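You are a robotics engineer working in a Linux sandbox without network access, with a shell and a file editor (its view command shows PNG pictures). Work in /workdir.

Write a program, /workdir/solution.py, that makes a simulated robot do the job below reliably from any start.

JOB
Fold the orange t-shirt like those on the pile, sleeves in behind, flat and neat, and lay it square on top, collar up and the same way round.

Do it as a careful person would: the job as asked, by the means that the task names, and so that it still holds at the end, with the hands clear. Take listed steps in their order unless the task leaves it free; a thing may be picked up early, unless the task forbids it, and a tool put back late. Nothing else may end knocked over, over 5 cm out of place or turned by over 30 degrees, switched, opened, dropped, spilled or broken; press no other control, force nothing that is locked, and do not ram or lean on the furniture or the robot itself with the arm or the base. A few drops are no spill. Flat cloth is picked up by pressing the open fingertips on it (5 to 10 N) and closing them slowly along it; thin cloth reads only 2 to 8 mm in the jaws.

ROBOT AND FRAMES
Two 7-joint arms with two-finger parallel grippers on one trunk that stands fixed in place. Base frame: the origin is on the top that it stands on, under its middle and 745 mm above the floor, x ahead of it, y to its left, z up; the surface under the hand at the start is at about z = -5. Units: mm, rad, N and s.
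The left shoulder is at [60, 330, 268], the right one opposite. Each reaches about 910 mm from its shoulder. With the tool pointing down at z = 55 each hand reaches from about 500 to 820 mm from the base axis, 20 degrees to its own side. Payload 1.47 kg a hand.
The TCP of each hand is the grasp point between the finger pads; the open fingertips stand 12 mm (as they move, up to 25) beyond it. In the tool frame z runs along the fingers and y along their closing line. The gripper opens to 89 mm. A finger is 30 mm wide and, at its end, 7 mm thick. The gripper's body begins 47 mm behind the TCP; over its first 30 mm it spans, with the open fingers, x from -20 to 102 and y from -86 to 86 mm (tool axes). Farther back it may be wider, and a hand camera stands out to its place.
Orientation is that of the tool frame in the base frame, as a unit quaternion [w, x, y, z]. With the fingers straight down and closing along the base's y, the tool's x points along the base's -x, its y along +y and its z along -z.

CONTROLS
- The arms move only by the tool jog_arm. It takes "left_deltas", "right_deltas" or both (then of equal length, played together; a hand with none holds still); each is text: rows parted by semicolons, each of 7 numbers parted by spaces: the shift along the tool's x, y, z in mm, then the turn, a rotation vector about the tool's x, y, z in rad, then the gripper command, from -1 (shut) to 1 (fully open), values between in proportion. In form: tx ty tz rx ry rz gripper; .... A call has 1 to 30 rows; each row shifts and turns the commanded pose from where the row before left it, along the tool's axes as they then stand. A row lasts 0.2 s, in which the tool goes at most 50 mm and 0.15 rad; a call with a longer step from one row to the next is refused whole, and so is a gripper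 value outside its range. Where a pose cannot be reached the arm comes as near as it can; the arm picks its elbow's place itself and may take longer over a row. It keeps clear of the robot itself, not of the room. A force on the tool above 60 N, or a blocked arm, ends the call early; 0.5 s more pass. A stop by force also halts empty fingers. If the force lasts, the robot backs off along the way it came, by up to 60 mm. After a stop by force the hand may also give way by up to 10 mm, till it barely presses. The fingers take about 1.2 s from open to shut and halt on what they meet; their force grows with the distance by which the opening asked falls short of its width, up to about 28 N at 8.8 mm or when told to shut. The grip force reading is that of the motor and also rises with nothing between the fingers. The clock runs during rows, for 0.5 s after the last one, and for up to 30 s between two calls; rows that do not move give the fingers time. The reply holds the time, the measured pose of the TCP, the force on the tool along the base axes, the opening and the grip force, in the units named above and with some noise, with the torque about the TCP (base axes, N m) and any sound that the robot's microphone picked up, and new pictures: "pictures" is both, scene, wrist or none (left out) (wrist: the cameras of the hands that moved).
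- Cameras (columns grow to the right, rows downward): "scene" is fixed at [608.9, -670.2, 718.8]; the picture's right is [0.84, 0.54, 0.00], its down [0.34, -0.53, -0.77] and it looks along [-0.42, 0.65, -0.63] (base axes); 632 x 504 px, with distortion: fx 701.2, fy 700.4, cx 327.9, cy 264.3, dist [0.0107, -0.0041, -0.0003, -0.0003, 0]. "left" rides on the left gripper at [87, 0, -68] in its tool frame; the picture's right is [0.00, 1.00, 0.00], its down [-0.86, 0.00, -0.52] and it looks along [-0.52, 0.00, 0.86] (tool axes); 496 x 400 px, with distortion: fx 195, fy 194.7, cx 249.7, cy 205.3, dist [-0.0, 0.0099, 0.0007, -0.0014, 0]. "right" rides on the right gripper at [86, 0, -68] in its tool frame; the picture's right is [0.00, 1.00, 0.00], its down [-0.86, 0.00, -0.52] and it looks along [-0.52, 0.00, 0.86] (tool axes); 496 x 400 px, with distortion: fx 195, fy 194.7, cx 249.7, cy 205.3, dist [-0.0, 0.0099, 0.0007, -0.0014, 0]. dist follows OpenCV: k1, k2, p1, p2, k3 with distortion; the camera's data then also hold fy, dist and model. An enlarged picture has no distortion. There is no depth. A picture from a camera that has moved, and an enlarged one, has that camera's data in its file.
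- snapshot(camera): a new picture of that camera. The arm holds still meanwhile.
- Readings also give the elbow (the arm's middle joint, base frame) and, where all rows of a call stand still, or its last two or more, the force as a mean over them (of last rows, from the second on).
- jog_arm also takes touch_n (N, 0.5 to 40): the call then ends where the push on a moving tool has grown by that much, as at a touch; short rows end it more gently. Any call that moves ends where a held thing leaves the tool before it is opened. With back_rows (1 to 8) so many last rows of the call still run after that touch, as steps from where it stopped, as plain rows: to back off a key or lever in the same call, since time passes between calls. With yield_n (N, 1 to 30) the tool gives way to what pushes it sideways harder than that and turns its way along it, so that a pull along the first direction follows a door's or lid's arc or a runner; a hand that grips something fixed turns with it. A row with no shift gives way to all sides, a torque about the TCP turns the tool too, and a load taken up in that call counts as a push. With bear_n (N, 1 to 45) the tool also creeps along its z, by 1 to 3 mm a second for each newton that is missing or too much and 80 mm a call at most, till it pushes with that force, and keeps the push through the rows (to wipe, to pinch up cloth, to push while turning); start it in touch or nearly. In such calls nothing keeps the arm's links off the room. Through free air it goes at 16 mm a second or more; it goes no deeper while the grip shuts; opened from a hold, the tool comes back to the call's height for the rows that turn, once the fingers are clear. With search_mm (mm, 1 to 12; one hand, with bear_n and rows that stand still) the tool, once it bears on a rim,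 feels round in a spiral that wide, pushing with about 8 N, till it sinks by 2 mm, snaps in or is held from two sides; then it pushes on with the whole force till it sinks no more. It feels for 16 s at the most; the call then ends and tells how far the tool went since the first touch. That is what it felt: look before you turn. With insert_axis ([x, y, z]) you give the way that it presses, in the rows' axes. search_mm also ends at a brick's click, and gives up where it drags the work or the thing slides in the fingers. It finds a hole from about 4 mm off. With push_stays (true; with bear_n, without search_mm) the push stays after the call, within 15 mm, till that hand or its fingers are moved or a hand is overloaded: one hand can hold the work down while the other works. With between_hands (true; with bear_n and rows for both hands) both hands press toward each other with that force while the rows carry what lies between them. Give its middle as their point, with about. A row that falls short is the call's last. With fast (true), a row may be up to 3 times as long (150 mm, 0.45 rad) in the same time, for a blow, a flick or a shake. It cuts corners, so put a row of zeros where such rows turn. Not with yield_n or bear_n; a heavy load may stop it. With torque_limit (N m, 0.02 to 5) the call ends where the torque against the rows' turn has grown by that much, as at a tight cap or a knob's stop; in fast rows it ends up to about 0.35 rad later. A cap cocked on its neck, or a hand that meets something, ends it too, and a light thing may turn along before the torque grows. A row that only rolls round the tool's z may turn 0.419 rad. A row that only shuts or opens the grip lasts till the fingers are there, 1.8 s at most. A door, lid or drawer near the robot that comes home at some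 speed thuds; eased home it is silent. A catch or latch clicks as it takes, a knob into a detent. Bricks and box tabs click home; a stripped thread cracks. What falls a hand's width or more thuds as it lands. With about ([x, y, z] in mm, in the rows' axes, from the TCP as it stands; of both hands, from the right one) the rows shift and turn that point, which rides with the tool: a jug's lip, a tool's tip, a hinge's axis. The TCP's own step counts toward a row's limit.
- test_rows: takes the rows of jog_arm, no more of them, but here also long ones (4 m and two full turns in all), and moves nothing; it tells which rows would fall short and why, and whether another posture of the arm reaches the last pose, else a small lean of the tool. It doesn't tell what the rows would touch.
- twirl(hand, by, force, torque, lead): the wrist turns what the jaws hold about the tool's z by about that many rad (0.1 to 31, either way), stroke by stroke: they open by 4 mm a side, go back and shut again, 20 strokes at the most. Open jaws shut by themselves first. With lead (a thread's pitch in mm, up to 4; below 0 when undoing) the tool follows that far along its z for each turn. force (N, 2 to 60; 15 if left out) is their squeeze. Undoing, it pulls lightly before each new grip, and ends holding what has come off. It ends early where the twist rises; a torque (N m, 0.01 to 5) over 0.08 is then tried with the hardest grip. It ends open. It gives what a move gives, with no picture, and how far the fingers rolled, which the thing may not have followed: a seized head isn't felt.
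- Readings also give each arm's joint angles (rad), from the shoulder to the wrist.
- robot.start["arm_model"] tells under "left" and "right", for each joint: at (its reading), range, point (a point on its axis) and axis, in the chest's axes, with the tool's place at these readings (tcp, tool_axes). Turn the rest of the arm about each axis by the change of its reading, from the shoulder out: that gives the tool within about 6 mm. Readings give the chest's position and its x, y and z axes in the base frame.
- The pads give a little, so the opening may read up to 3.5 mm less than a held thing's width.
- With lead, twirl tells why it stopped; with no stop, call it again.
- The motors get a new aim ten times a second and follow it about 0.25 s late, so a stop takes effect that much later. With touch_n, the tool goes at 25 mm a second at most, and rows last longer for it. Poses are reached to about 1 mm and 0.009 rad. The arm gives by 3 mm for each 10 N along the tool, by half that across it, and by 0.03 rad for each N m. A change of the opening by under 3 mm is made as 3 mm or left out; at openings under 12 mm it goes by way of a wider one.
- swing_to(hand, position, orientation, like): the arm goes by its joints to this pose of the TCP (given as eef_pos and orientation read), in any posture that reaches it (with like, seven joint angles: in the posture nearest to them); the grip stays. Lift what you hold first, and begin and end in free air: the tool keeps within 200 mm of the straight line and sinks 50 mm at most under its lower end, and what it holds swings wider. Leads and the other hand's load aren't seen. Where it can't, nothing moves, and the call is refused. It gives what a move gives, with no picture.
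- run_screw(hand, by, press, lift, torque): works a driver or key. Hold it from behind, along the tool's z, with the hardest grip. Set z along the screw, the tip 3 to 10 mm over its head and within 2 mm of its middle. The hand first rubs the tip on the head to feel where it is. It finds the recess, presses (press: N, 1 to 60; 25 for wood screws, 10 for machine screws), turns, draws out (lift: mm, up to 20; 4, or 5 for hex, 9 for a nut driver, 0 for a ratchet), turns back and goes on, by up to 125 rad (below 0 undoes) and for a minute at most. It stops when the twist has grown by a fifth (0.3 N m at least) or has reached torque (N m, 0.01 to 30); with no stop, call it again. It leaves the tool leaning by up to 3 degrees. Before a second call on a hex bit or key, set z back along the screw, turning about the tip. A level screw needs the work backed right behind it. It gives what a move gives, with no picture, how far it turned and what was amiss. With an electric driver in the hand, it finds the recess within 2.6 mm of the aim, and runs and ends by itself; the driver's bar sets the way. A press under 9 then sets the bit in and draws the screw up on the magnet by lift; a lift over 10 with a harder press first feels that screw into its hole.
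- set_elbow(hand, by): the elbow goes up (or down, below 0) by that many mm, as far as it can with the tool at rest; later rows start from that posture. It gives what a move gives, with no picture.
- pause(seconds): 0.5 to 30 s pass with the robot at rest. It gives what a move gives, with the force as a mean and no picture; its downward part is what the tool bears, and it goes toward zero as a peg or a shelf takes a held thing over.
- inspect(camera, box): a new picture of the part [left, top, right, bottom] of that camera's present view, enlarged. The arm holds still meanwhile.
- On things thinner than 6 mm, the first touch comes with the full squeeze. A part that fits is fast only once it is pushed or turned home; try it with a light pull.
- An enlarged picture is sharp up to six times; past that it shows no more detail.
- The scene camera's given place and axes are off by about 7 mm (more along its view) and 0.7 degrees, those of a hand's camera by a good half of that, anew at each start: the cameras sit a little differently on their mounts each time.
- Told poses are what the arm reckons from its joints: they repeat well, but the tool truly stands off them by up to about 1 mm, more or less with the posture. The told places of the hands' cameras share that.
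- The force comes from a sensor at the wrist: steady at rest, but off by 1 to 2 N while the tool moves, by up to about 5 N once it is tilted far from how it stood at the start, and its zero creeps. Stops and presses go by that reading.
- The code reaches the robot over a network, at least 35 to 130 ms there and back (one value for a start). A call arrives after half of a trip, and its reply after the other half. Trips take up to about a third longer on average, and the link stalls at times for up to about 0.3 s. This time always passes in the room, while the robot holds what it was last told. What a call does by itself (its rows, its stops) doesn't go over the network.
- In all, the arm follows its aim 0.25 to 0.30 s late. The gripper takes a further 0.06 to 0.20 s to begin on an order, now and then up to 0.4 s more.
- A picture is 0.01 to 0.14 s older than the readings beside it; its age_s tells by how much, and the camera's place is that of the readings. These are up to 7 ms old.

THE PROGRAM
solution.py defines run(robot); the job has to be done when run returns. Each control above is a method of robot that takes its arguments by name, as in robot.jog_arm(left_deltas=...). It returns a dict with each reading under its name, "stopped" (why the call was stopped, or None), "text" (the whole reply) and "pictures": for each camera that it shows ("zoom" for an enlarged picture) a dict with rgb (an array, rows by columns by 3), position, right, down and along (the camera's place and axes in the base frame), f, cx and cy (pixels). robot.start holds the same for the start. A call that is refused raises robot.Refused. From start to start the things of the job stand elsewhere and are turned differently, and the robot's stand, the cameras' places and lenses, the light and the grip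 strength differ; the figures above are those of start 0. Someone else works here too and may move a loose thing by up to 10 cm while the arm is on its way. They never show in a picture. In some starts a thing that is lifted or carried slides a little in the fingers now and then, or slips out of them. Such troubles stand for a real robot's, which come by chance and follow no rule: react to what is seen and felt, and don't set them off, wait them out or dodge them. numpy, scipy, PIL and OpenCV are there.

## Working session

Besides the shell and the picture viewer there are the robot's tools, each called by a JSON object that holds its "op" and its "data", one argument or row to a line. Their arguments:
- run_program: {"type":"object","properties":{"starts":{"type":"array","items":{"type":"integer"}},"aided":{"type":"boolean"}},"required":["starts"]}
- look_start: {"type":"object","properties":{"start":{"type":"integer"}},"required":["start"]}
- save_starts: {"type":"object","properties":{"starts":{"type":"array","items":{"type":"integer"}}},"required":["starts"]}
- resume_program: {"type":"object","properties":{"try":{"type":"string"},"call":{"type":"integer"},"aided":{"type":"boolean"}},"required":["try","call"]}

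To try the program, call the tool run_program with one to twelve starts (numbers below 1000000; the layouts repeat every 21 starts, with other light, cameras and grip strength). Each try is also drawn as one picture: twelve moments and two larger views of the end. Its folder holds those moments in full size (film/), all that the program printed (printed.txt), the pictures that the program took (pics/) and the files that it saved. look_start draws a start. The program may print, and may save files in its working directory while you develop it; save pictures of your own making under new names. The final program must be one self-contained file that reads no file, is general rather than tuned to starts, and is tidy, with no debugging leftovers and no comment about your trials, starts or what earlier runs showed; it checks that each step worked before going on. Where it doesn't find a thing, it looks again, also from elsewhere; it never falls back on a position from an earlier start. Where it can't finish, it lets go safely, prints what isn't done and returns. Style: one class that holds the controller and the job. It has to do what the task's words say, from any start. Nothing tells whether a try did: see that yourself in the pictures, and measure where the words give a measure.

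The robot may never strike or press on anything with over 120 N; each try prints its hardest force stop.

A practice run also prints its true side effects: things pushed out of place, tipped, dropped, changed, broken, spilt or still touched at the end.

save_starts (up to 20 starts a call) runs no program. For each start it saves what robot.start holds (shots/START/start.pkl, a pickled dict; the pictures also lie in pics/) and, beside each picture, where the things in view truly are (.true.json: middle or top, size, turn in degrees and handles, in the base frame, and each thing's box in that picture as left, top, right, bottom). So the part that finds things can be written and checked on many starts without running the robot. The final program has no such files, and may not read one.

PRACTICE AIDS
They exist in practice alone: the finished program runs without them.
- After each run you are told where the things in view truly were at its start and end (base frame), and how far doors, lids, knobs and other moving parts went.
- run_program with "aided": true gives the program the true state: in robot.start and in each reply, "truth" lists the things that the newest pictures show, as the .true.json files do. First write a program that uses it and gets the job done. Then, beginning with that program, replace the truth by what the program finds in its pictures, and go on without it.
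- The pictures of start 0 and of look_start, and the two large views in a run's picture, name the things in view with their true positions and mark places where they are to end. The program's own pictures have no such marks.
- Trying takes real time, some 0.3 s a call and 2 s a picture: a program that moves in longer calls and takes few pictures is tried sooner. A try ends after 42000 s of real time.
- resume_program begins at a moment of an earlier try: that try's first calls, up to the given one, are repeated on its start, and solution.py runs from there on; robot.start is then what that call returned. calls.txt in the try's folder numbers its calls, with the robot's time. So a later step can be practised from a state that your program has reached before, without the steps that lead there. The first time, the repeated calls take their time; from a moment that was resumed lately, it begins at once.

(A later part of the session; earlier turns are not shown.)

```bash
cd /workdir && cat src/d_see.py src/e_job.py
```

```text
    # ---------------------------------------------------------------- seeing

    def tint(self, shots, places, height):
        """How much warmer and greener than the table the shots, as (hand, picture), show places on average."""
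        points = at_height(places, self.table_z + height)
        seen = np.array([tints(picture, camera_of(picture, self.mount[hand]), points) - self.white[hand]
                         for hand, picture in shots])
        return np.nansum(seen, 0) / np.maximum(np.isfinite(seen).sum(0), 1)

    def warmth(self, shots, centre, half, height):
        """A map from above: its cells' places, and how warm in colour the things on the table are there."""
        places = centre + mesh(*[np.linspace(-half, half, 500)] * 2)
        return places, self.tint(shots, places, height)[..., 0] * (self.on_table(places) > 5)

    def on_table(self, places):
        return np.min(self.edges[:, 2] - places @ self.edges[:, :2].T, axis=-1, initial=1e3)

    def clearance(self, places):
        """How far places lie from the table's edges, the robot's stands and the pile."""
        stands = [norm(places - shoulder[:2]) - 68 for shoulder in self.shoulder.values()]
        return np.min([self.on_table(places), norm(places) - 58, *stands,
                       outside_box(to_frame(self.pile, places), self.pile_half + 8)], axis=0)

    def survey(self):
        """Turns both hands where they stand to see the whole table, the walls and the pile. Returns the shots."""
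        starts = dict(self.state)
        shots = list(self.lens.items())
        for share in (0.8, 0.4, 0, -0.4):
            self.move({hand: [way(start, 450, share * start[3], opening=89)] * 2 for hand, start in starts.items()},
                      pictures="wrist")
            shots += [(hand, self.reading["pictures"][hand]) for hand in HANDS]
        self.read_room(shots)
        return shots

    def read_room(self, shots):
        """Finds the cameras' colour casts, the pile's rough place, the table's edges and the walls."""
        ahead = at_height(mesh(np.arange(150, 450, 10.0), np.arange(-300, 300, 10.0)), self.table_z)
        for hand in HANDS:
            seen = [tints(picture, camera_of(picture), ahead) for taker, picture in shots if taker == hand]
            self.white[hand] = np.nanmedian(seen, axis=(0, 1, 2))
        places, warmth = self.warmth(shots, np.array([200, 0]), 900, self.pile_height)
        pile = outline_of(places, warmth < -0.33)
        if pile is None:
            raise RuntimeError("no pile of folded shirts is in sight")
        self.pile, self.pile_half = fit_box(pile, 0)
        self.find_table(shots, np.vstack([pile + 15 * unit(pile - self.pile[:2])]
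                                         + [shoulder[:2] + box((30, 30)) for shoulder in self.shoulder.values()]))
        walls = []
        for side, edge in enumerate(self.edges):
            span = np.linspace(-self.edges[side - 1, 2], self.edges[side - 3, 2], 40)
            beyond = turned(mesh(edge[2] + np.arange(40, 140, 10), span), heading(edge))
            tint = self.tint(shots, beyond, 0)
            if np.mean(tint[..., 1] - tint[..., 0] / 2 > 0.07) > max(0.15, 3 * np.mean(tint[..., 0] > 0.2)):
                walls.append(edge + [0, 0, 15])
        self.walls = np.reshape(walls, (-1, 3))

    def find_table(self, shots, inner):
        """Fits the table's edges, and with them how each camera sits on its mount, to the edges in the shots."""
        edges = [edges_of(picture) for _, picture in shots]

        def landed(mounts, which=0):
            return np.vstack([land(camera_of(picture, mounts[HANDS.index(hand)]), rays[which], self.table_z)
                              for (hand, picture), rays in zip(shots, edges)])

        def misses(guess):
            points = landed(guess[5:].reshape(2, 6))
            return (dot(points, toward(guess[0] + sides * QUARTER)) - guess[1 + sides]) / far

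        told = np.zeros((2, 6))
        normals = heading(landed(told, 1) - landed(told)) - QUARTER
        eyes = np.repeat([picture["position"] for _, picture in shots], [len(rays[0]) for rays in edges], axis=0)
        far = np.maximum(norm(at_height(landed(told), self.table_z) - eyes) / 500, 1) ** 1.5
        guess = np.r_[rectangle_around(landed(told), normals, inner), told.ravel()]
        sides = np.round((normals - guess[0]) / QUARTER).astype(int) % 4
        kept = (np.abs(misses(guess)) < 18) & (np.abs(wrap(normals - guess[0], 0, QUARTER)) < 0.12)
        doubt = np.r_[0.1, [30] * 4, [3] * 12]
        fit = least_squares(lambda trial: np.r_[0.6 * np.arcsinh(misses(trial)[kept] / 2), (trial - guess) / doubt],
                            guess, max_nfev=12).x
        self.edges = np.c_[toward(fit[0] + QUARTER * np.arange(4)), fit[1:5]]
        self.mount = dict(zip(HANDS, fit[5:].reshape(2, 6)))

    def viewpoint(self, places):
        """The hand and the waypoint from which its camera sees some places best from above."""
        centre = (places.min(0) + places.max(0)) / 2
        shifts = np.arange(-240, 241, 60)
        grid = mesh(shifts, shifts, (330, 400, 470), np.arange(-4, 5) * np.pi / 6, (0, 0.15, 0.3)).reshape(-1, 5)
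        ways = np.c_[grid[:, :4], grid[:, 4:] * toward(grid[:, 3]), np.full(len(grid), 89)]
        axes = tool_axes(ways)
        ways[:, :2] += centre - (axes @ CAMERA)[:, :2]
        rays = (at_height(places, 0.0) - (ways[:, :3] + axes @ CAMERA)[:, None]) @ axes @ CAMERA_AXES.T
        sight = np.minimum(in_view(pixels_of(self.lens["left"], rays)).min(1), 10) - 0.06 * norm(grid[:, :2])
        ways, sight = ways[np.argsort(-sight)[:600]], -np.sort(-sight)[:600]
        found = []
        for hand in HANDS:
            reached = norm(self.lean(hand, ways) - ways) < 0.02
            merit = (sight + np.minimum(self.body(hand, ways, 1)[1], 45) - 200 * ~reached
                     - 1.5 * np.abs(ways[:, 3] - self.state[hand][3]) + 0.01 * ways[:, 2]
                     - 0.01 * norm(ways[:, :2] - self.shoulder[hand][:2]))
            found.append((merit.max(), hand, ways[merit.argmax()]))
        return max(found)[1:]

    def look(self, places, height=4.0, margin=50.0):
        """Takes an enlarged picture of some places from above and returns it as a map of warmth."""
        centre = (places.min(0) + places.max(0)) / 2
        places = places[np.argmax(places @ toward(np.arange(16) * np.pi / 8).T, axis=0)]
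        hand, waypoint = self.viewpoint(places)
        self.approach({hand: [waypoint]}, 0)
        for arm in HANDS:
            self.straighten(arm)
        position, axes = self.read_pose(hand)
        around = at_height(places + margin * unit(places - centre), self.table_z)
        pixels = pixels_of(self.lens[hand], ((around - position) @ axes - CAMERA - TIP * UP) @ CAMERA_AXES.T)
        part = np.clip([pixels.min(0), pixels.max(0)], 0, (495, 325)).astype(int).ravel().tolist()
        picture = self.robot.inspect(camera=hand, box=part)["pictures"]["zoom"]
        return self.warmth([(hand, picture)], centre, np.abs(around[:, :2] - centre).max() + 30, height)

    # ---------------------------------------------------------------- planning

    def site(self, footprint, pairs, jobs, wanted):
        """The frame, heading about as wanted, where a footprint lies freely and the arms have room for their jobs.

        The footprint and the pairs of places that the hands must reach together are given in that frame.
        """
        frames = mesh(np.arange(0, 680, 20.0), np.arange(-520, 521, 20.0), np.arange(-15, 16) * 0.2).reshape(-1, 1, 3)
        merit = -8 * np.abs(frames[:, 0, 2])
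        frames = frames + (0, 0, wanted)
        merit -= 0.02 * norm(to_base(frames[:, 0], footprint.mean(0)) - (380, 0))
        bound = np.full(len(frames), 25.0)
        for pair in pairs:
            spots = to_base(frames, pair)
            left, right = (280 - np.abs(norm(spots - self.shoulder[hand][:2]) - 450) for hand in HANDS)
            reach = np.maximum(np.minimum(left[:, 0], right[:, 1]), np.minimum(left[:, 1], right[:, 0]))
            to_walls = np.min(self.walls[:, 2] - spots @ self.walls[:, :2].T, axis=(1, 2), initial=1e3)
            bound = np.min([bound, reach, to_walls - 75, norm(spots).min(1) - 100], axis=0)
        likely = np.argsort(-np.minimum(bound, 0))[:8000]
        frames, merit, bound = frames[likely], merit[likely], bound[likely]
        middle = centroid(footprint)
        cover = np.vstack([along_outline(middle + share * (footprint - middle), 35) for share in (1, 0.6, 0.2)])
        merit += np.minimum(self.clearance(to_base(frames, cover)).min(1), 30)
        found = []
        while len(found) < 40 and (not found or max(found)[0] < (merit + bound).max() - 3):
            best = np.argmax(merit + bound)
            room = min(25, *(self.assign(roles)[0] for roles in jobs(frames[best, 0])))
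            found.append((merit[best] + room, best))
            shift = norm(to_base(frames, np.vstack(pairs)) - to_base(frames[best], np.vstack(pairs))).max(1)
            bound = np.minimum(bound, max(room, -40) + 0.4 * shift)
        return frames[max(found)[1], 0]

    def folding_jobs(self, shirt):
        half = self.pile_half[1]
        return [*(fold_side(shirt, HEM * (1, side), SLEEVE * (1, side), side * half) for side in (1, -1)),
                fold_down(shirt, np.array([(418, 70), (418, -70)]))]

    def plan_sites(self):
        """Where the shirt is to lie for folding, and where it is to lie face up before that."""
        hem, collar = (np.array([(along, 145), (along, -145)]) for along in (0, LENGTH))
        sides = [np.array([HEM, SLEEVE]) * (1, side) for side in (1, -1)]
        face_down = self.site(SHIRT, [hem, collar, *sides],
                              lambda frame: [lay_by_hem(frame), *self.folding_jobs(frame)], 0)
        ends = np.array([(290, 205), (290, -205)])
        face_up = self.site(np.array([(-30, 170), (270, 190), (270, -190), (-30, -170)]), [hem - (30, 0), ends],
                            lambda frame: [hang_by_ends(to_base(frame, ends), frame),
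                                           hang_by_hem(frame, to_base(frame, hem * 1.1 - (30, 0)), face_down, True)],
                            face_down[2] + np.pi)
        return face_up, face_down

    def slide_track(self, packet, half):
        """The track that drags the folded shirt by one of its closed edges to the pile and up onto it."""
        share = np.linspace(0, 1, 9)[:, None]
        blend = np.hstack([(1 - share) ** 3, 3 * share * (1 - share) ** 2, 3 * share ** 2 * (1 - share), share ** 3])
        least = wrap(self.pile[2] - packet[2])
        options = []
        for edge, turn, pull, push, gap in itertools.product(
                QUARTER * np.arange(1, 4), (least, least - np.sign(least) * 2 * np.pi), (0, 80, 200), (0, 80, 200),
                (25, 60)):
            out = toward(edge)
            depth = abs(half @ out)
            foot = to_base(self.pile, -out * (depth + abs(self.pile_half @ out) + gap))
            frames = np.c_[blend @ [packet[:2], to_base(packet, pull * out), foot - turned(push * out, self.pile[2]), foot],
                           packet[2] + turn * share]
            grips = to_base(frames, (depth - 20) * out)
            steps = turned(np.diff(grips, axis=0), -(frames[1:, 2] + frames[:-1, 2]) / 2 - edge)
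            clear = self.clearance(to_base(frames[1:, None], along_outline(box(half), 40))).min()
            merit = (2 * min(clear, 15) + 2 * np.minimum(steps[:, 0], 0).sum() - 0.1 * np.abs(steps[:, 1]).sum()
                     - 0.03 * norm(steps).sum() - 10 * abs(turn))
            options.append((merit, edge, depth, frames, grips))
        found = []
        for merit, edge, depth, frames, grips in sorted(options, key=lambda option: -option[0]):
            if found and max(option[0] for option in found) > merit:
                break
            out, top = toward(edge), self.pile_height
            climb = [way(along * out, top + height, edge + QUARTER, -tilt * out) for along, height, tilt in (
                (-abs(self.pile_half @ out) - 20, 45, 0.3), (-30, 35, 0.3), (depth - 24, 16, 0.4))]
            track = np.vstack([way(to_base(packet, (depth - 6) * out), 6, packet[2] + edge + QUARTER, opening=56),
                               [way(grip, 20, frame[2] + edge + QUARTER) for grip, frame in zip(grips, frames)],
                               placed(np.r_[self.pile[:2], frames[-1, 2]], climb + release(climb[-1], 15 * out, 44))])
            found.append((merit + 4 * min(self.assign([track])[0] - 15, 0), track))
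        return max(found, key=lambda option: option[0])[1]

    # ---------------------------------------------------------------- handling cloth

    def take_hold(self, roles):
        """Pinches the cloth where the tracks begin. Returns the rest of each hand's track."""
        room, tracks = self.assign(roles)
        if room < -15:
            raise RuntimeError("the arms have no room for the next step")
        self.approach(tracks, 100)
        empty = list(tracks)
        for wider in (0, 14):
            spots = {hand: tracks[hand][0] + way((0, 0), 0, 0, opening=wider) for hand in empty}
            self.move({hand: [raised(spot, 25), spot] for hand, spot in spots.items()})
            self.move({hand: [spot] * 4 + [np.r_[spot[:6], 0]] for hand, spot in spots.items()}, bear_n=7)
            empty = [hand for hand in tracks if self.reading[hand + "_opening"] < 1]
            if not empty:
                return {hand: track[1:] for hand, track in tracks.items()}
            self.move({hand: release(self.state[hand], (0, 0))[:2] for hand in empty})
        raise RuntimeError("the fingers did not catch the cloth")

    def let_go(self):
        """Lowers what the hands hold, opens them and lifts them clear."""
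        holding = [hand for hand in HANDS if 1 < self.reading[hand + "_opening"] < 30 and self.state[hand][2] > 120]
        for hands, height, opening in ((holding, 120, 0), (HANDS, None, 50), (HANDS, 150, 50)):
            goals = {hand: self.state[hand].copy() for hand in hands}
            for goal in goals.values():
                goal[2], goal[6] = (max(goal[2], height or 0) if opening else height), opening
            try:
                if goals:
                    self.move({hand: [goal] for hand, goal in goals.items()})
            except RuntimeError as trouble:
                print(f"While letting go: {trouble}")

    # ---------------------------------------------------------------- the job

    def see_shirt(self, places, height=4.0):
        """Looks where the shirt should be, and on until all of it shows. Returns its outline and its print's area."""
        for _ in range(4):
            cells, warmth = self.look(places, height)
            outline = outline_of(cells, warmth > 0.45)
            if outline is None:
                raise RuntimeError("the orange shirt is not where it was expected")
            hull = cv2.convexHull(places.astype(np.float32))
            if min(cv2.pointPolygonTest(hull, point, True) for point in outline[::5]) > -35:
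                break
            places = outline + 20 * unit(outline - centroid(outline))
        self.shirt = outline
        inside = cv2.fillPoly(np.zeros(warmth.shape, np.uint8),
                              [((outline - cells[0, 0]) / (cells[1, 1] - cells[0, 0]))[:, ::-1].astype(np.int32)], 1)
        inside = cv2.erode(inside, np.ones((9, 9), np.uint8)) > 0
        return outline, np.mean(warmth[inside] < 0.2) * area(outline)

    def see_pile(self):
        """Measures the pile's top shirt; its frame heads toward the collar."""
        for _ in range(3):
            places, warmth = self.look(to_base(self.pile, box(self.pile_half + 25)), self.pile_height - 10)
            outline = outline_of(places, warmth < -0.3)
            if outline is None:
                raise RuntimeError("the pile is not where it was expected")
            pile, half = fit_box(outline, 0)
            shifted = norm(pile[:2] - self.pile[:2])
            pile, half = fit_box(outline, pile[2] + QUARTER * np.argmax(half))
            points = to_frame(pile, outline)
            ends = points[np.abs(points[:, 1]) < 0.7 * half[1], 0]
            neckline_ahead = np.ptp(ends[ends > 0]) > np.ptp(ends[ends < 0])
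            self.pile, self.pile_half = pile + (0, 0, 0 if neckline_ahead else np.pi), half + 3
            if shifted < 30:
                return

    def trail_out(self, face_up):
        """Draws the heap out by its most jutting tip. Returns its two ends, the one that was held first."""
        middle = centroid(self.shirt)
        tip = self.shirt[np.argmax(norm(self.shirt - middle))]
        inward = heading(middle - tip)
        spot = tip + 12 * toward(inward)
        yaw = max((inward + turn for turn in (0, 0.7, -0.7, QUARTER)),
                  key=lambda yaw: min(self.assign([np.array(pinch(spot, yaw, 32))])[0], 25))
        ends = np.array([(440, 0), (10, 0)])

        def jobs(frame):
            return [trail(spot, yaw, frame, wrap(frame[2] - inward - 1.7)), hang_by_ends(to_base(frame, ends), face_up)]

        lane = self.site(np.array([(-20, 0), (40, 100), (300, 70), (480, 0), (300, -70), (40, -100)]), [ends], jobs,
                         face_up[2] + QUARTER)
        self.move(self.take_hold(jobs(lane)[0]))
        outline, _ = self.see_shirt(to_base(lane, box((250, 140)) + (230, 0)))
        held = outermost(outline, toward(lane[2]))
        return [held, outline[np.argmax(norm(outline - held))]]

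    def free_hem(self, ends, site):
        """Hangs the shirt by two of its tips, and by others in turn, till they are the sleeves and the hem falls free."""
        for exchanged in (1, 0, 1):
            spots = np.array([end + 10 * unit(self.shirt[norm(self.shirt - end) < 40].mean(0) - end) for end in ends])
            self.move(self.take_hold(hang_by_ends(spots, site)))
            outline, _ = self.see_shirt(to_base(site, [(-40, 200), (330, 260), (330, -260), (-40, -200)]))
            hem = find_hem(outline)
            if hem is not None:
                return hem
            ends = [outermost(outline, toward(site[2] + 1.1 * side)) for side in (1, -1)]
            ends[exchanged] = outermost(outline, -toward(site[2]))
        raise RuntimeError("the hem does not come free")

    def shake_out(self, hem, corners, site, flip):
        """Lifts the shirt by its hem, shakes the sleeves down and lays it out at a site."""
        tracks = self.take_hold(hang_by_hem(hem, corners, site, flip))
        self.move({hand: track[:3] for hand, track in tracks.items()})
        self.move({hand: [raised(track[2], 530), track[2]] * 3 for hand, track in tracks.items()},
                  step=130, turn=0.38, fast=True)
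        self.move({hand: track[3:] for hand, track in tracks.items()})
        return self.see_shirt(to_base(site, SHIRT))

    def spread(self):
        """Brings the shirt to lie flat on its face. Returns its frame."""
        face_up, face_down = self.plan_sites()
        self.see_shirt(self.shirt, 8)
        hem = self.free_hem(self.trail_out(face_up), face_up)
        outline, printed = self.shake_out(*hem, face_down, True)
        shirt, gap = fit_outline(SHIRT, outline, face_down)
        if gap > 40 or printed > 300:
            raise RuntimeError("the shirt does not lie flat on its face")
        return shirt

    def fold_sides(self, shirt):
        shape = along_outline(SHIRT, 4)
        for side in (1, -1):
            points = to_frame(shirt, self.shirt)
            self.move(self.take_hold(fold_side(shirt, outermost(points, (-1, side)), outermost(points, (0.3, side)),
                                               side * self.pile_half[1])), step=35)
            shape = shape[side * shape[:, 1] < self.pile_half[1]]
            outline, _ = self.see_shirt(to_base(shirt, shape), 8)
            shirt, gap = fit_outline(shape, outline, shirt)
            if gap > 40:
                raise RuntimeError("a side did not fold in")
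        return shirt

    def fold_in_half(self, shirt):
        points = to_frame(shirt, self.shirt)
        shoulders = np.array([(points[np.abs(points[:, 1] - across) < 3, 0].max(), across) for across in (70, -70)])
        self.move(self.take_hold(fold_down(shirt, shoulders)), step=40)
        outline, printed = self.see_shirt(to_base(shirt, box(self.pile_half) + (90, 0)), 14)
        return fit_box(outline, shirt[2] + np.pi)

    def stack(self, packet, half):
        self.see_pile()
        self.move(self.take_hold([self.slide_track(packet, half)]), step=30)
        outline, printed = self.see_shirt(to_base(self.pile, box(self.pile_half)), self.pile_height + 10)

    def get_ready(self):
        """Finds the table, the pile and the shirt, and feels the heights of the first two."""
        shots = self.survey()
        places, warmth = self.warmth(shots, np.array([200, 0]), 900, 10)
        self.shirt = outline_of(places, warmth > 0.4)
        if self.shirt is None:
            raise RuntimeError("no orange shirt is in sight")
        places = places[::8, ::8].reshape(-1, 2)
        free = np.minimum(self.clearance(places), norm(places - centroid(self.shirt)) - np.ptp(self.shirt, axis=0).max() / 2)
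        level = self.touch(places[np.argmax(np.minimum(free, 110) - 0.1 * norm(places - (400, 0)))], 30, -25)
        self.table_z += level
        self.state = {hand: state - way((0, 0), level, 0) for hand, state in self.state.items()}
        self.read_room(shots)
        self.pile_height = self.touch(self.pile[:2], 90, 5)
        self.see_pile()

    def do_job(self):
        self.get_ready()
        self.stack(*self.fold_in_half(self.fold_sides(self.spread())))
```

```bash
cd /workdir && cat src/z_dev.py dev/exp.py dev/build.sh dev/show.py dev/fin.py dev/pv.py dev/plan.py dev/lib.py
```

```text
import pickle, os, sys, time, glob, traceback, json
class Tap:
    """counts and logs calls"""
    def __init__(s, robot):
        s.r = robot; s.start = robot.start; s.Refused = robot.Refused; s.n = 0; s.last = robot.start; s.t0 = time.time()
        s.out = open("log.txt", "w")
    def log(s, m): print(f"#{s.n} [{time.time()-s.t0:.0f}s t={s.last.get('t')}] {m}", file=s.out, flush=True)
    def __getattr__(s, name):
        def call(**kw):
            who = "<".join(f.name for f in traceback.extract_stack()[-2:-5:-1])
            s.n += 1
            try: r = getattr(s.r, name)(**kw)
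            except s.Refused as e: s.log(f"REFUSED {name} {e}"); raise
            s.last = r
            if "left_joint angles" in r:
                f = lambda v: " ".join(f"{x:.0f}" for x in v)
                sh = [x[x.find("("):] for x in r["text"].split("\n") if "out of reach" in x]
                s.log(f"  {who} {'STOP '+r['stopped'] if r['stopped'] else ''} " + " | ".join(f"{f(r[h+'_eef_pos'])} o={r[h+'_opening']} F={f(r[h+'_contact_force'])} j3={r[h+'_joint angles'][2]:.1f} j5={r[h+'_joint angles'][4]:.1f} j7={r[h+'_joint angles'][6]:.1f}" for h in HANDS) + (f" SHORT {sh}" if sh else ""))
            return r
        return call
def tstr(r):
    for t in r.get("truth", []):
        if t["name"].startswith("orange"):
            return f"own={np.array(t['own_corners']).astype(int).tolist()} neck={np.array(t['neck']).astype(int).tolist()} open={t['lies_open']} top={t['top_z']}"
class Dev(ShirtFolder):
    k = 0
    def look(s, places, height=4.0, *a, **kw):
        out = super().look(places, height, *a, **kw); r = s.robot.last
        name = next(f.name for f in traceback.extract_stack()[-2::-1] if f.name not in ("see_shirt", "look"))
        s.k += 1; hand = min(HANDS, key=lambda h: norm(s.read_pose(h)[0] - r["pictures"]["zoom"]["position"]))
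        pickle.dump(dict(pic=r["pictures"]["zoom"], truth=r.get("truth"), hand=hand, places=places, height=height, n=s.robot.n, t=r.get("t"),
                         state={k: v for k, v in s.__dict__.items() if k not in ("robot", "lens")}), open(f"{s.k:02d}_{name}.pkl", "wb"))
        s.robot.log(f"LOOK {s.k:02d}_{name} z={s.table_z:.1f} {tstr(r)}")
        return out
    def take_hold(s, roles, *a, **kw):
        r, t = s.assign(roles); s.robot.log(f"HOLD room={r:.0f} " + " ".join(f"{h}:{np.round(v[0,:2]).tolist()} yaw={v[0,3]:.1f} tilt={norm(v[-1,4:6]):.2f}" for h, v in t.items()))
        return super().take_hold(roles, *a, **kw)
def run(robot):
    tap = Tap(robot); n = int(os.getcwd().split("start")[-1])
    try:
        if robot.start["t"] == 0: s = Exp(tap); s.vary(n); s.do_job()
        else:
            d = pickle.load(open(glob.glob(f"/workdir/runs/{RESUME[n]}*.pkl")[0], "rb"))
            s = Exp.__new__(Exp); s.__dict__.update(d["state"]); s.robot = tap; tap.n = d["n"]
            s.lens = {h: pickle.load(open("/workdir/shots/0/start.pkl", "rb"))["pictures"][h] for h in HANDS}
            s.resumed(n)
    except Exception as e:
        tap.log("FAILED " + traceback.format_exc()); print("failed:", repr(e)[:150])
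RESUME = {4: "023_start4/09", 30: "024_start30/11", 21: "023_start21/09", 25: "024_start25/05", 9: "024_start9/05", 51: "024_start51/05"}
def scoop(edge, out, yaw, tilt, widest=62, deep=14):
    track = []
    for share in np.linspace(0, 1, 8):
        o = widest + (20 - widest) * share
        short = 55 - np.sqrt(55 ** 2 - (o / 2 - 8.6) ** 2)
        inward = -10 + (10 + deep) * share + o / 2 * np.cos(tilt) + short * np.sin(tilt)
        height = max((o / 2 + 6) * np.sin(tilt), 9 - o / 2 * np.sin(tilt)) - short * np.cos(tilt)
        track.append(way(edge - inward * out, height, yaw, -tilt * out, o))
    return track + [np.r_[track[-1][:6], 0]]
class Exp(Dev):
    def resumed(s, n):
        if n in (25, 9, 51): return s.brush(n)
        packet, half = fit_box(s.shirt, {4: .9, 30: .9, 21: -.95}[n])
        if n == 21:
            turn = wrap(s.pile[2] - packet[2]) - .4
            _, tr = s.assign([np.array([way(packet, 16, packet[2] + QUARTER, opening=89), way(packet, 16, packet[2] + QUARTER + turn, opening=89)])])
            s.approach(tr, 100); (h, t), = tr.items()
            s.move({h: t[:1]}); s.move({h: [t[0]] * 6 + [t[1]]}, bear_n=4)
            outline, _ = s.see_shirt(s.shirt, 14); s.robot.log(f"{packet} {turn}"); packet, half = fit_box(outline, packet[2] + .7 * turn); s.robot.log(f"{packet}")
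        tilt, hs = .55, (55, 50)
        t = s.slide_track(packet, half); m = len(t)
        out = unit(t[0, :2] - packet[:2]); sc = scoop(t[0, :2] + 6 * out, out, t[0, 3], tilt, 56, 22)
        o2 = unit(t[m - 4, :2] - s.pile[:2])
        un = np.array(scoop(t[m - 4, :2] + 24 * o2, o2, t[-1, 3], tilt, 56, 22))[::-1]; un[:, 2] += s.pile_height + 1
        t[m - 6:m - 4, 2] += np.array(hs) - (45, 35); t[1:m - 6, 2] = 25
        t[:, 4:6] = -tilt * toward(t[:, 3] - QUARTER)
        room, tr = s.assign([np.vstack([sc, t[1:m - 4], un, raised(un[-1], 130)])]); (h, t), = tr.items(); s.robot.log(f"{room} {norm(t[0,4:6])} {s.pile_height}")
        s.approach(tr, 100); s.move({h: [raised(t[0], 45), *t[:9]]}, pictures="wrist")
        s.move({h: t[9:-11]}, step=42, pictures="wrist"); s.move({h: t[-11:-9]}, step=30, pictures="wrist")
        s.move({h: t[-9:]})
        s.see_shirt(to_base(s.pile, box(s.pile_half + 10)), s.pile_height + 10)
    def brush(s, n):
        hem = np.array([497, 193, -2.17]); shirt, gap = fit_outline(SHIRT, s.shirt, hem)
        for hs, tilt in {25: [((7, 7), 0), ((4, 4), 0)], 9: [((7, 7), .4), ((4, 4), .4)], 51: [((10, 6), -.4), ((4, 4), -.4)]}[n]:
            roles = [placed(shirt, [way((330, 105 * side), z, 0, (0, tilt * side)), way((295, 265 * side), z, 0, (0, tilt * side)), way((290, 280 * side), 60, 0, (0, tilt * side))]) for side, z in zip((1, -1), hs)]
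            room, tr = s.assign(roles); s.robot.log(f"room {room}")
            s.approach(tr, 100); s.move({h: [raised(t[0], 25), t[0]] for h, t in tr.items()}); s.move({h: t[1:] for h, t in tr.items()}, step=20)
            outline, _ = s.see_shirt(to_base(shirt, SHIRT)); shirt, gap = fit_outline(SHIRT, outline, shirt)
#!/bin/bash
cd /workdir; cat src/[a-y]_*.py src/z_dev.py dev/exp.py > solution.py; python3 -m py_compile solution.py; rm -rf __pycache__
"""python3 dev/show.py 'glob' cols size : top-down views of saved looks"""
import sys;sys.path.insert(0,'/workdir/dev')
from lib import *
import re
def load(f):
    d=pickle.load(open(f,'rb'));s=ShirtFolder.__new__(ShirtFolder);s.__dict__.update(d['state']);return d,s
def top(f,size=380,half=None,ang=0,centre=None,height=None):
    d,s=load(f);pl=d['places'];c=(pl.min(0)+pl.max(0))/2 if centre is None else centre
    half=half or np.abs(pl-c).max()+40
    ax=np.linspace(half,-half,size);P=c+turned(mesh(ax,ax),ang)
    cam=camera_of(d['pic'],s.mount[d['hand']])
    px=pixels_of(d['pic'],(at_height(P,s.table_z+(d['height'] if height is None else height))-cam[0])@cam[1].T).astype(np.float32)
    im=cv2.remap(np.ascontiguousarray(d['pic']['rgb'][...,::-1]),px,None,cv2.INTER_LINEAR)
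    def topx(p): return ((half-turned(np.asarray(p,float)-c,-ang))[:,::-1]*(size-1)/2/half).round().astype(np.int32)
    cv2.line(im,(5,size-5),(5+int(100*size/2/half),size-5),(255,0,0),2)
    return im,topx,d,s
def files(pat):
    return sorted(sum((glob.glob('/workdir/runs/'+p+'*.pkl') for p in pat.split(',')),[]),key=lambda f:[int(x) for x in re.findall(r'\d+',f)])
def label(f): return re.sub(r'.*start(\d+)/(.*).pkl',r'\1 \2',f)
if __name__=='__main__':
    F=files(sys.argv[1]);size=int(sys.argv[3]);half=float(sys.argv[4]) if len(sys.argv)>4 else None
    mont([top(f,size,half)[0] for f in F],'/workdir/dev/m.png',int(sys.argv[2]),labels=[label(f) for f in F])
"""final views in the pile's true frame"""
import sys;sys.path.insert(0,'/workdir/dev')
from show import *
def fin(f,size=400):
    n=int(re.findall(r'start(\d+)',f)[0]);b=BLUE[n%21];fr=np.r_[b[:2],np.radians(b[3]+90)]
    im,px,d,s=top(f,size,170,fr[2],fr[:2],55)
    cv2.polylines(im,[px(to_base(fr,box((114.5,94.5))))],True,(255,255,255),1)
    for t in d['truth'] or []:
        if t['name'].startswith('orange'): cv2.putText(im,f"th {t['top_z']-b[2]-10.5:.0f} {t.get('size')}",(100,size-8),0,.5,(0,0,0),1)
    return im
if __name__=='__main__':
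    F=files(sys.argv[1]);mont([fin(f) for f in F]+[cv2.resize(cv2.imread(g),(400,320)) for g in sys.argv[2:]],'/workdir/dev/m.png',5,labels=[f.split('/')[-2][:4]+label(f) for f in F]+[g[5:] for g in sys.argv[2:]])
"""wrist pictures seen from above in the pile's true frame"""
import sys;sys.path.insert(0,'/workdir/dev')
from show import *
def pv(g,size=400,half=170):
    n=int(re.findall(r'start(\d+)',g)[0]);b=BLUE[n%21];fr=np.r_[b[:2],np.radians(b[3]+90)]
    pic=json.load(open(g[:-4]+'.json'));pic['position']=np.array(pic['position'])
    d,s=load(glob.glob(g.split('pics')[0]+'*.pkl')[0])
    ax=np.linspace(half,-half,size);P=to_base(fr,mesh(ax,ax));cam=camera_of(pic,s.mount['left' if 'left' in g else 'right'])
    im=cv2.remap(cv2.imread(g),pixels_of(pic,(at_height(P,b[2]+3)-cam[0])@cam[1].T).astype(np.float32),None,1)
    cv2.polylines(im,[((half-box((94.5,114.5)))*size/2/half).astype(np.int32)],True,(255,255,255),1);cv2.line(im,(size//2,0),(size//2,size),(255,255,255),1)
    return im
mont([pv(g) for g in sys.argv[1:]],'/workdir/dev/m.png',5,labels=[g[5:] for g in sys.argv[1:]])
import sys;sys.path.insert(0,'/workdir/dev')
from lib import *
def room(i):
    s=ShirtFolder.__new__(ShirtFolder);s.__dict__.update(pickle.load(open('/workdir/runs/rooms.pkl','rb'))[i])
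    s.pile=np.r_[BLUE[i][:2],np.radians(BLUE[i][3]+90)];s.pile_half=np.array([110,90.]);return s
def canvas(s):
    im=np.full((330,420,3),255,np.uint8)
    def px(p): p=np.asarray(p);return np.c_[(800-p[:,1])/4,(900-p[:,0])/4].astype(np.int32)
    P=mesh(900-4*np.arange(330.),800-4*np.arange(420.));im[s.clearance(P)<0]=190
    im[(s.walls[:,2]-P@s.walls[:,:2].T).min(-1)<0]=(90,140,90)
    def draw(p,c,closed=True): cv2.polylines(im,[px(p)],closed,c,1,cv2.LINE_AA)
    draw(to_base(s.pile,[(0,0),(110,0)]),(255,0,0))
    return im,draw
if __name__=='__main__':
  ims=[];L=list(map(int,sys.argv[1:])) or range(20)
  for i in L:
    s=room(i);t0=time.time()
    up,down=s.plan_sites();im,draw=canvas(s)
    draw(to_base(down,SHIRT),(0,120,255));draw(to_base(up,[(0,160),(290,220),(290,-220),(0,-160)]),(200,0,200));draw(s.heap,(0,0,0))
    R=[]
    class Stop(Exception):pass
    def th(roles): r,t=s.assign(roles);R.extend([round(r),list(t)[0]]);draw(roles[0],(0,0,255),False);raise Stop
    s.take_hold=th
    try:s.trail_out(s.heap,up)
    except Stop:pass
    pk=np.r_[to_base(down,(90,0)),down[2]+np.pi];tr=s.slide_track(pk,np.array([110,90.]));draw(tr,(0,160,0),False)
    ends=np.array([(290, 205), (290, -205)])
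    print(i,'clear',round(s.clearance(to_base(down,along_outline(SHIRT,10))).min()),[round(s.assign(j)[0]) for j in [lay_by_hem(down),*s.folding_jobs(down)]],'up',[round(s.assign(j)[0]) for j in (hang_by_ends(to_base(up,ends),up),hang_by_hem(up,to_base(up,[(0,159),(0,-159)]),down,True))],R,'slide',round(s.assign([tr])[0]),round(time.time()-t0,1))
    ims.append(im)
  mont(ims,'/workdir/dev/m.png',5,labels=list(map(str,L)))
import sys,glob,pickle,time,json;sys.path.insert(0,'/workdir/dev')
from mont import mont
import numpy as np,cv2
exec("".join(open(f).read() for f in sorted(glob.glob('/workdir/src/[a-y]_*.py'))))
np.set_printoptions(precision=2,suppress=True,linewidth=170)
def survey(i): return pickle.load(open(glob.glob(f'/workdir/runs/02[01]_start{i}/survey.pkl')[0],'rb'))
class R0:
    class Refused(Exception): pass
    def __init__(s,st): s.start=st
BLUE={0:(241,-515,27,-67),1:(278,181,30,96),2:(429,-591,22,-36),3:(309,326,31,117),4:(256,-481,23,-92),5:(474,326,30,53),6:(487,-557,27,-73),7:(462,403,30,84),8:(317,396,26,100),9:(277,-471,30,-102),10:(300,305,24,130),11:(349,539,29,96),12:(238,121,28,92),13:(351,439,22,99),14:(394,403,24,75),15:(443,-270,31,-24),16:(62,-570,25,-103),17:(369,-346,23,-97),18:(178,-85,22,-98),19:(286,157,27,116)}
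```

View /workdir/start0/pics/000_scene.png

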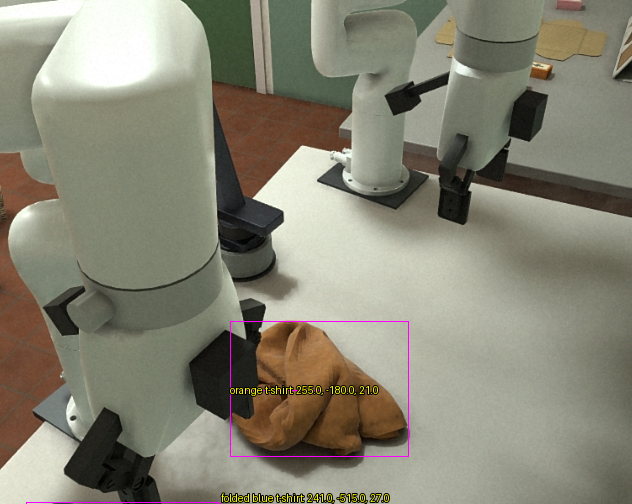

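```bash
cd /workdir && ls runs | tail -40 && ls runs/027*/pics runs/029*/pics | tail -40
```

```text
021_start16
021_start17
021_start18
021_start19
022_start0
022_start13
022_start5
022_start9
023_start0
023_start105
023_start109
023_start21
023_start25
023_start4
023_start42
023_start46
023_start63
023_start67
023_start84
023_start88
024_start109
024_start114
024_start25
024_start30
024_start4
024_start46
024_start51
024_start67
024_start72
024_start88
024_start9
024_start93
025_start4
026_start9
027_start4
028_start9
029_start4
030_start9
piles.pkl
rooms.pkl
runs/027_start4/pics:
091_zoom.json
091_zoom.png
093_right.json
093_right.png
094_right.json
094_right.png
095_right.json
095_right.png
097_right.json
097_right.png
098_right.json
098_right.png
099_right.json
099_right.png
104_zoom.json
104_zoom.png

runs/029_start4/pics:
091_zoom.json
091_zoom.png
093_right.json
093_right.png
094_right.json
094_right.png
096_right.json
096_right.png
101_zoom.json
101_zoom.png
```

```bash
cd /workdir && python3 dev/pv.py runs/027*/pics/{091_zoom,094_right,095_right,097_right,098_right,099_right,104_zoom}.png runs/029*/pics/{094_right,096_right,101_zoom}.png; cat runs/029*/log.txt | cut -c1-250
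```

```text
#66 [0s t=185.1] 26.822303097646007 0.33 42.40039809153625
#67 [3s t=190.3]   move<travel<approach  388 167 437 o=88.7 F=0 0 0 j3=0.1 j5=0.0 j7=-0.1 | 530 56 114 o=55.6 F=-1 0 -0 j3=0.1 j5=0.3 j7=-0.5
#68 [39s t=193.8]   move<resumed<run  388 167 437 o=88.7 F=0 0 0 j3=0.1 j5=0.0 j7=-0.1 | 517 66 26 o=6.8 F=1 -0 3 j3=0.1 j5=0.3 j7=-0.5
#69 [106s t=198.7]   move<resumed<run  388 167 437 o=88.7 F=0 -0 0 j3=0.1 j5=0.0 j7=-0.1 | 258 -378 113 o=6.5 F=0 0 -0 j3=-0.3 j5=0.1 j7=-0.5
#70 [141s t=200.7]   move<resumed<run  388 167 437 o=88.7 F=0 -0 0 j3=0.1 j5=0.0 j7=-0.1 | 251 -559 66 o=6.5 F=0 2 2 j3=-0.7 j5=0.2 j7=-1.1
#71 [174s t=204.1]   move<resumed<run  388 167 437 o=88.7 F=0 -0 0 j3=0.1 j5=0.0 j7=-0.1 | 251 -573 145 o=56.0 F=0 0 -0 j3=-0.7 j5=0.0 j7=-1.0
#72 [177s t=207.5]   move<travel<approach  387 167 437 o=88.7 F=0 -0 0 j3=0.1 j5=0.0 j7=-0.1 | 186 -519 486 o=88.7 F=0 0 -0 j3=-0.4 j5=-0.1 j7=-1.1
#73 [178s t=209.7]   straighten<look<look  388 166 436 o=88.7 F=0 -1 0 j3=0.1 j5=0.0 j7=-0.1 | 185 -518 486 o=88.7 F=-0 0 -0 j3=-0.1 j5=0.1 j7=-1.5
#74 [179s t=None] LOOK 10_resumed z=-8.5 own=[[335, -430, 44], [329, -501, 44], [241, -521, 44], [225, -408, 37]] neck=[365, -488, 35] open=0.29 top=68.0
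```

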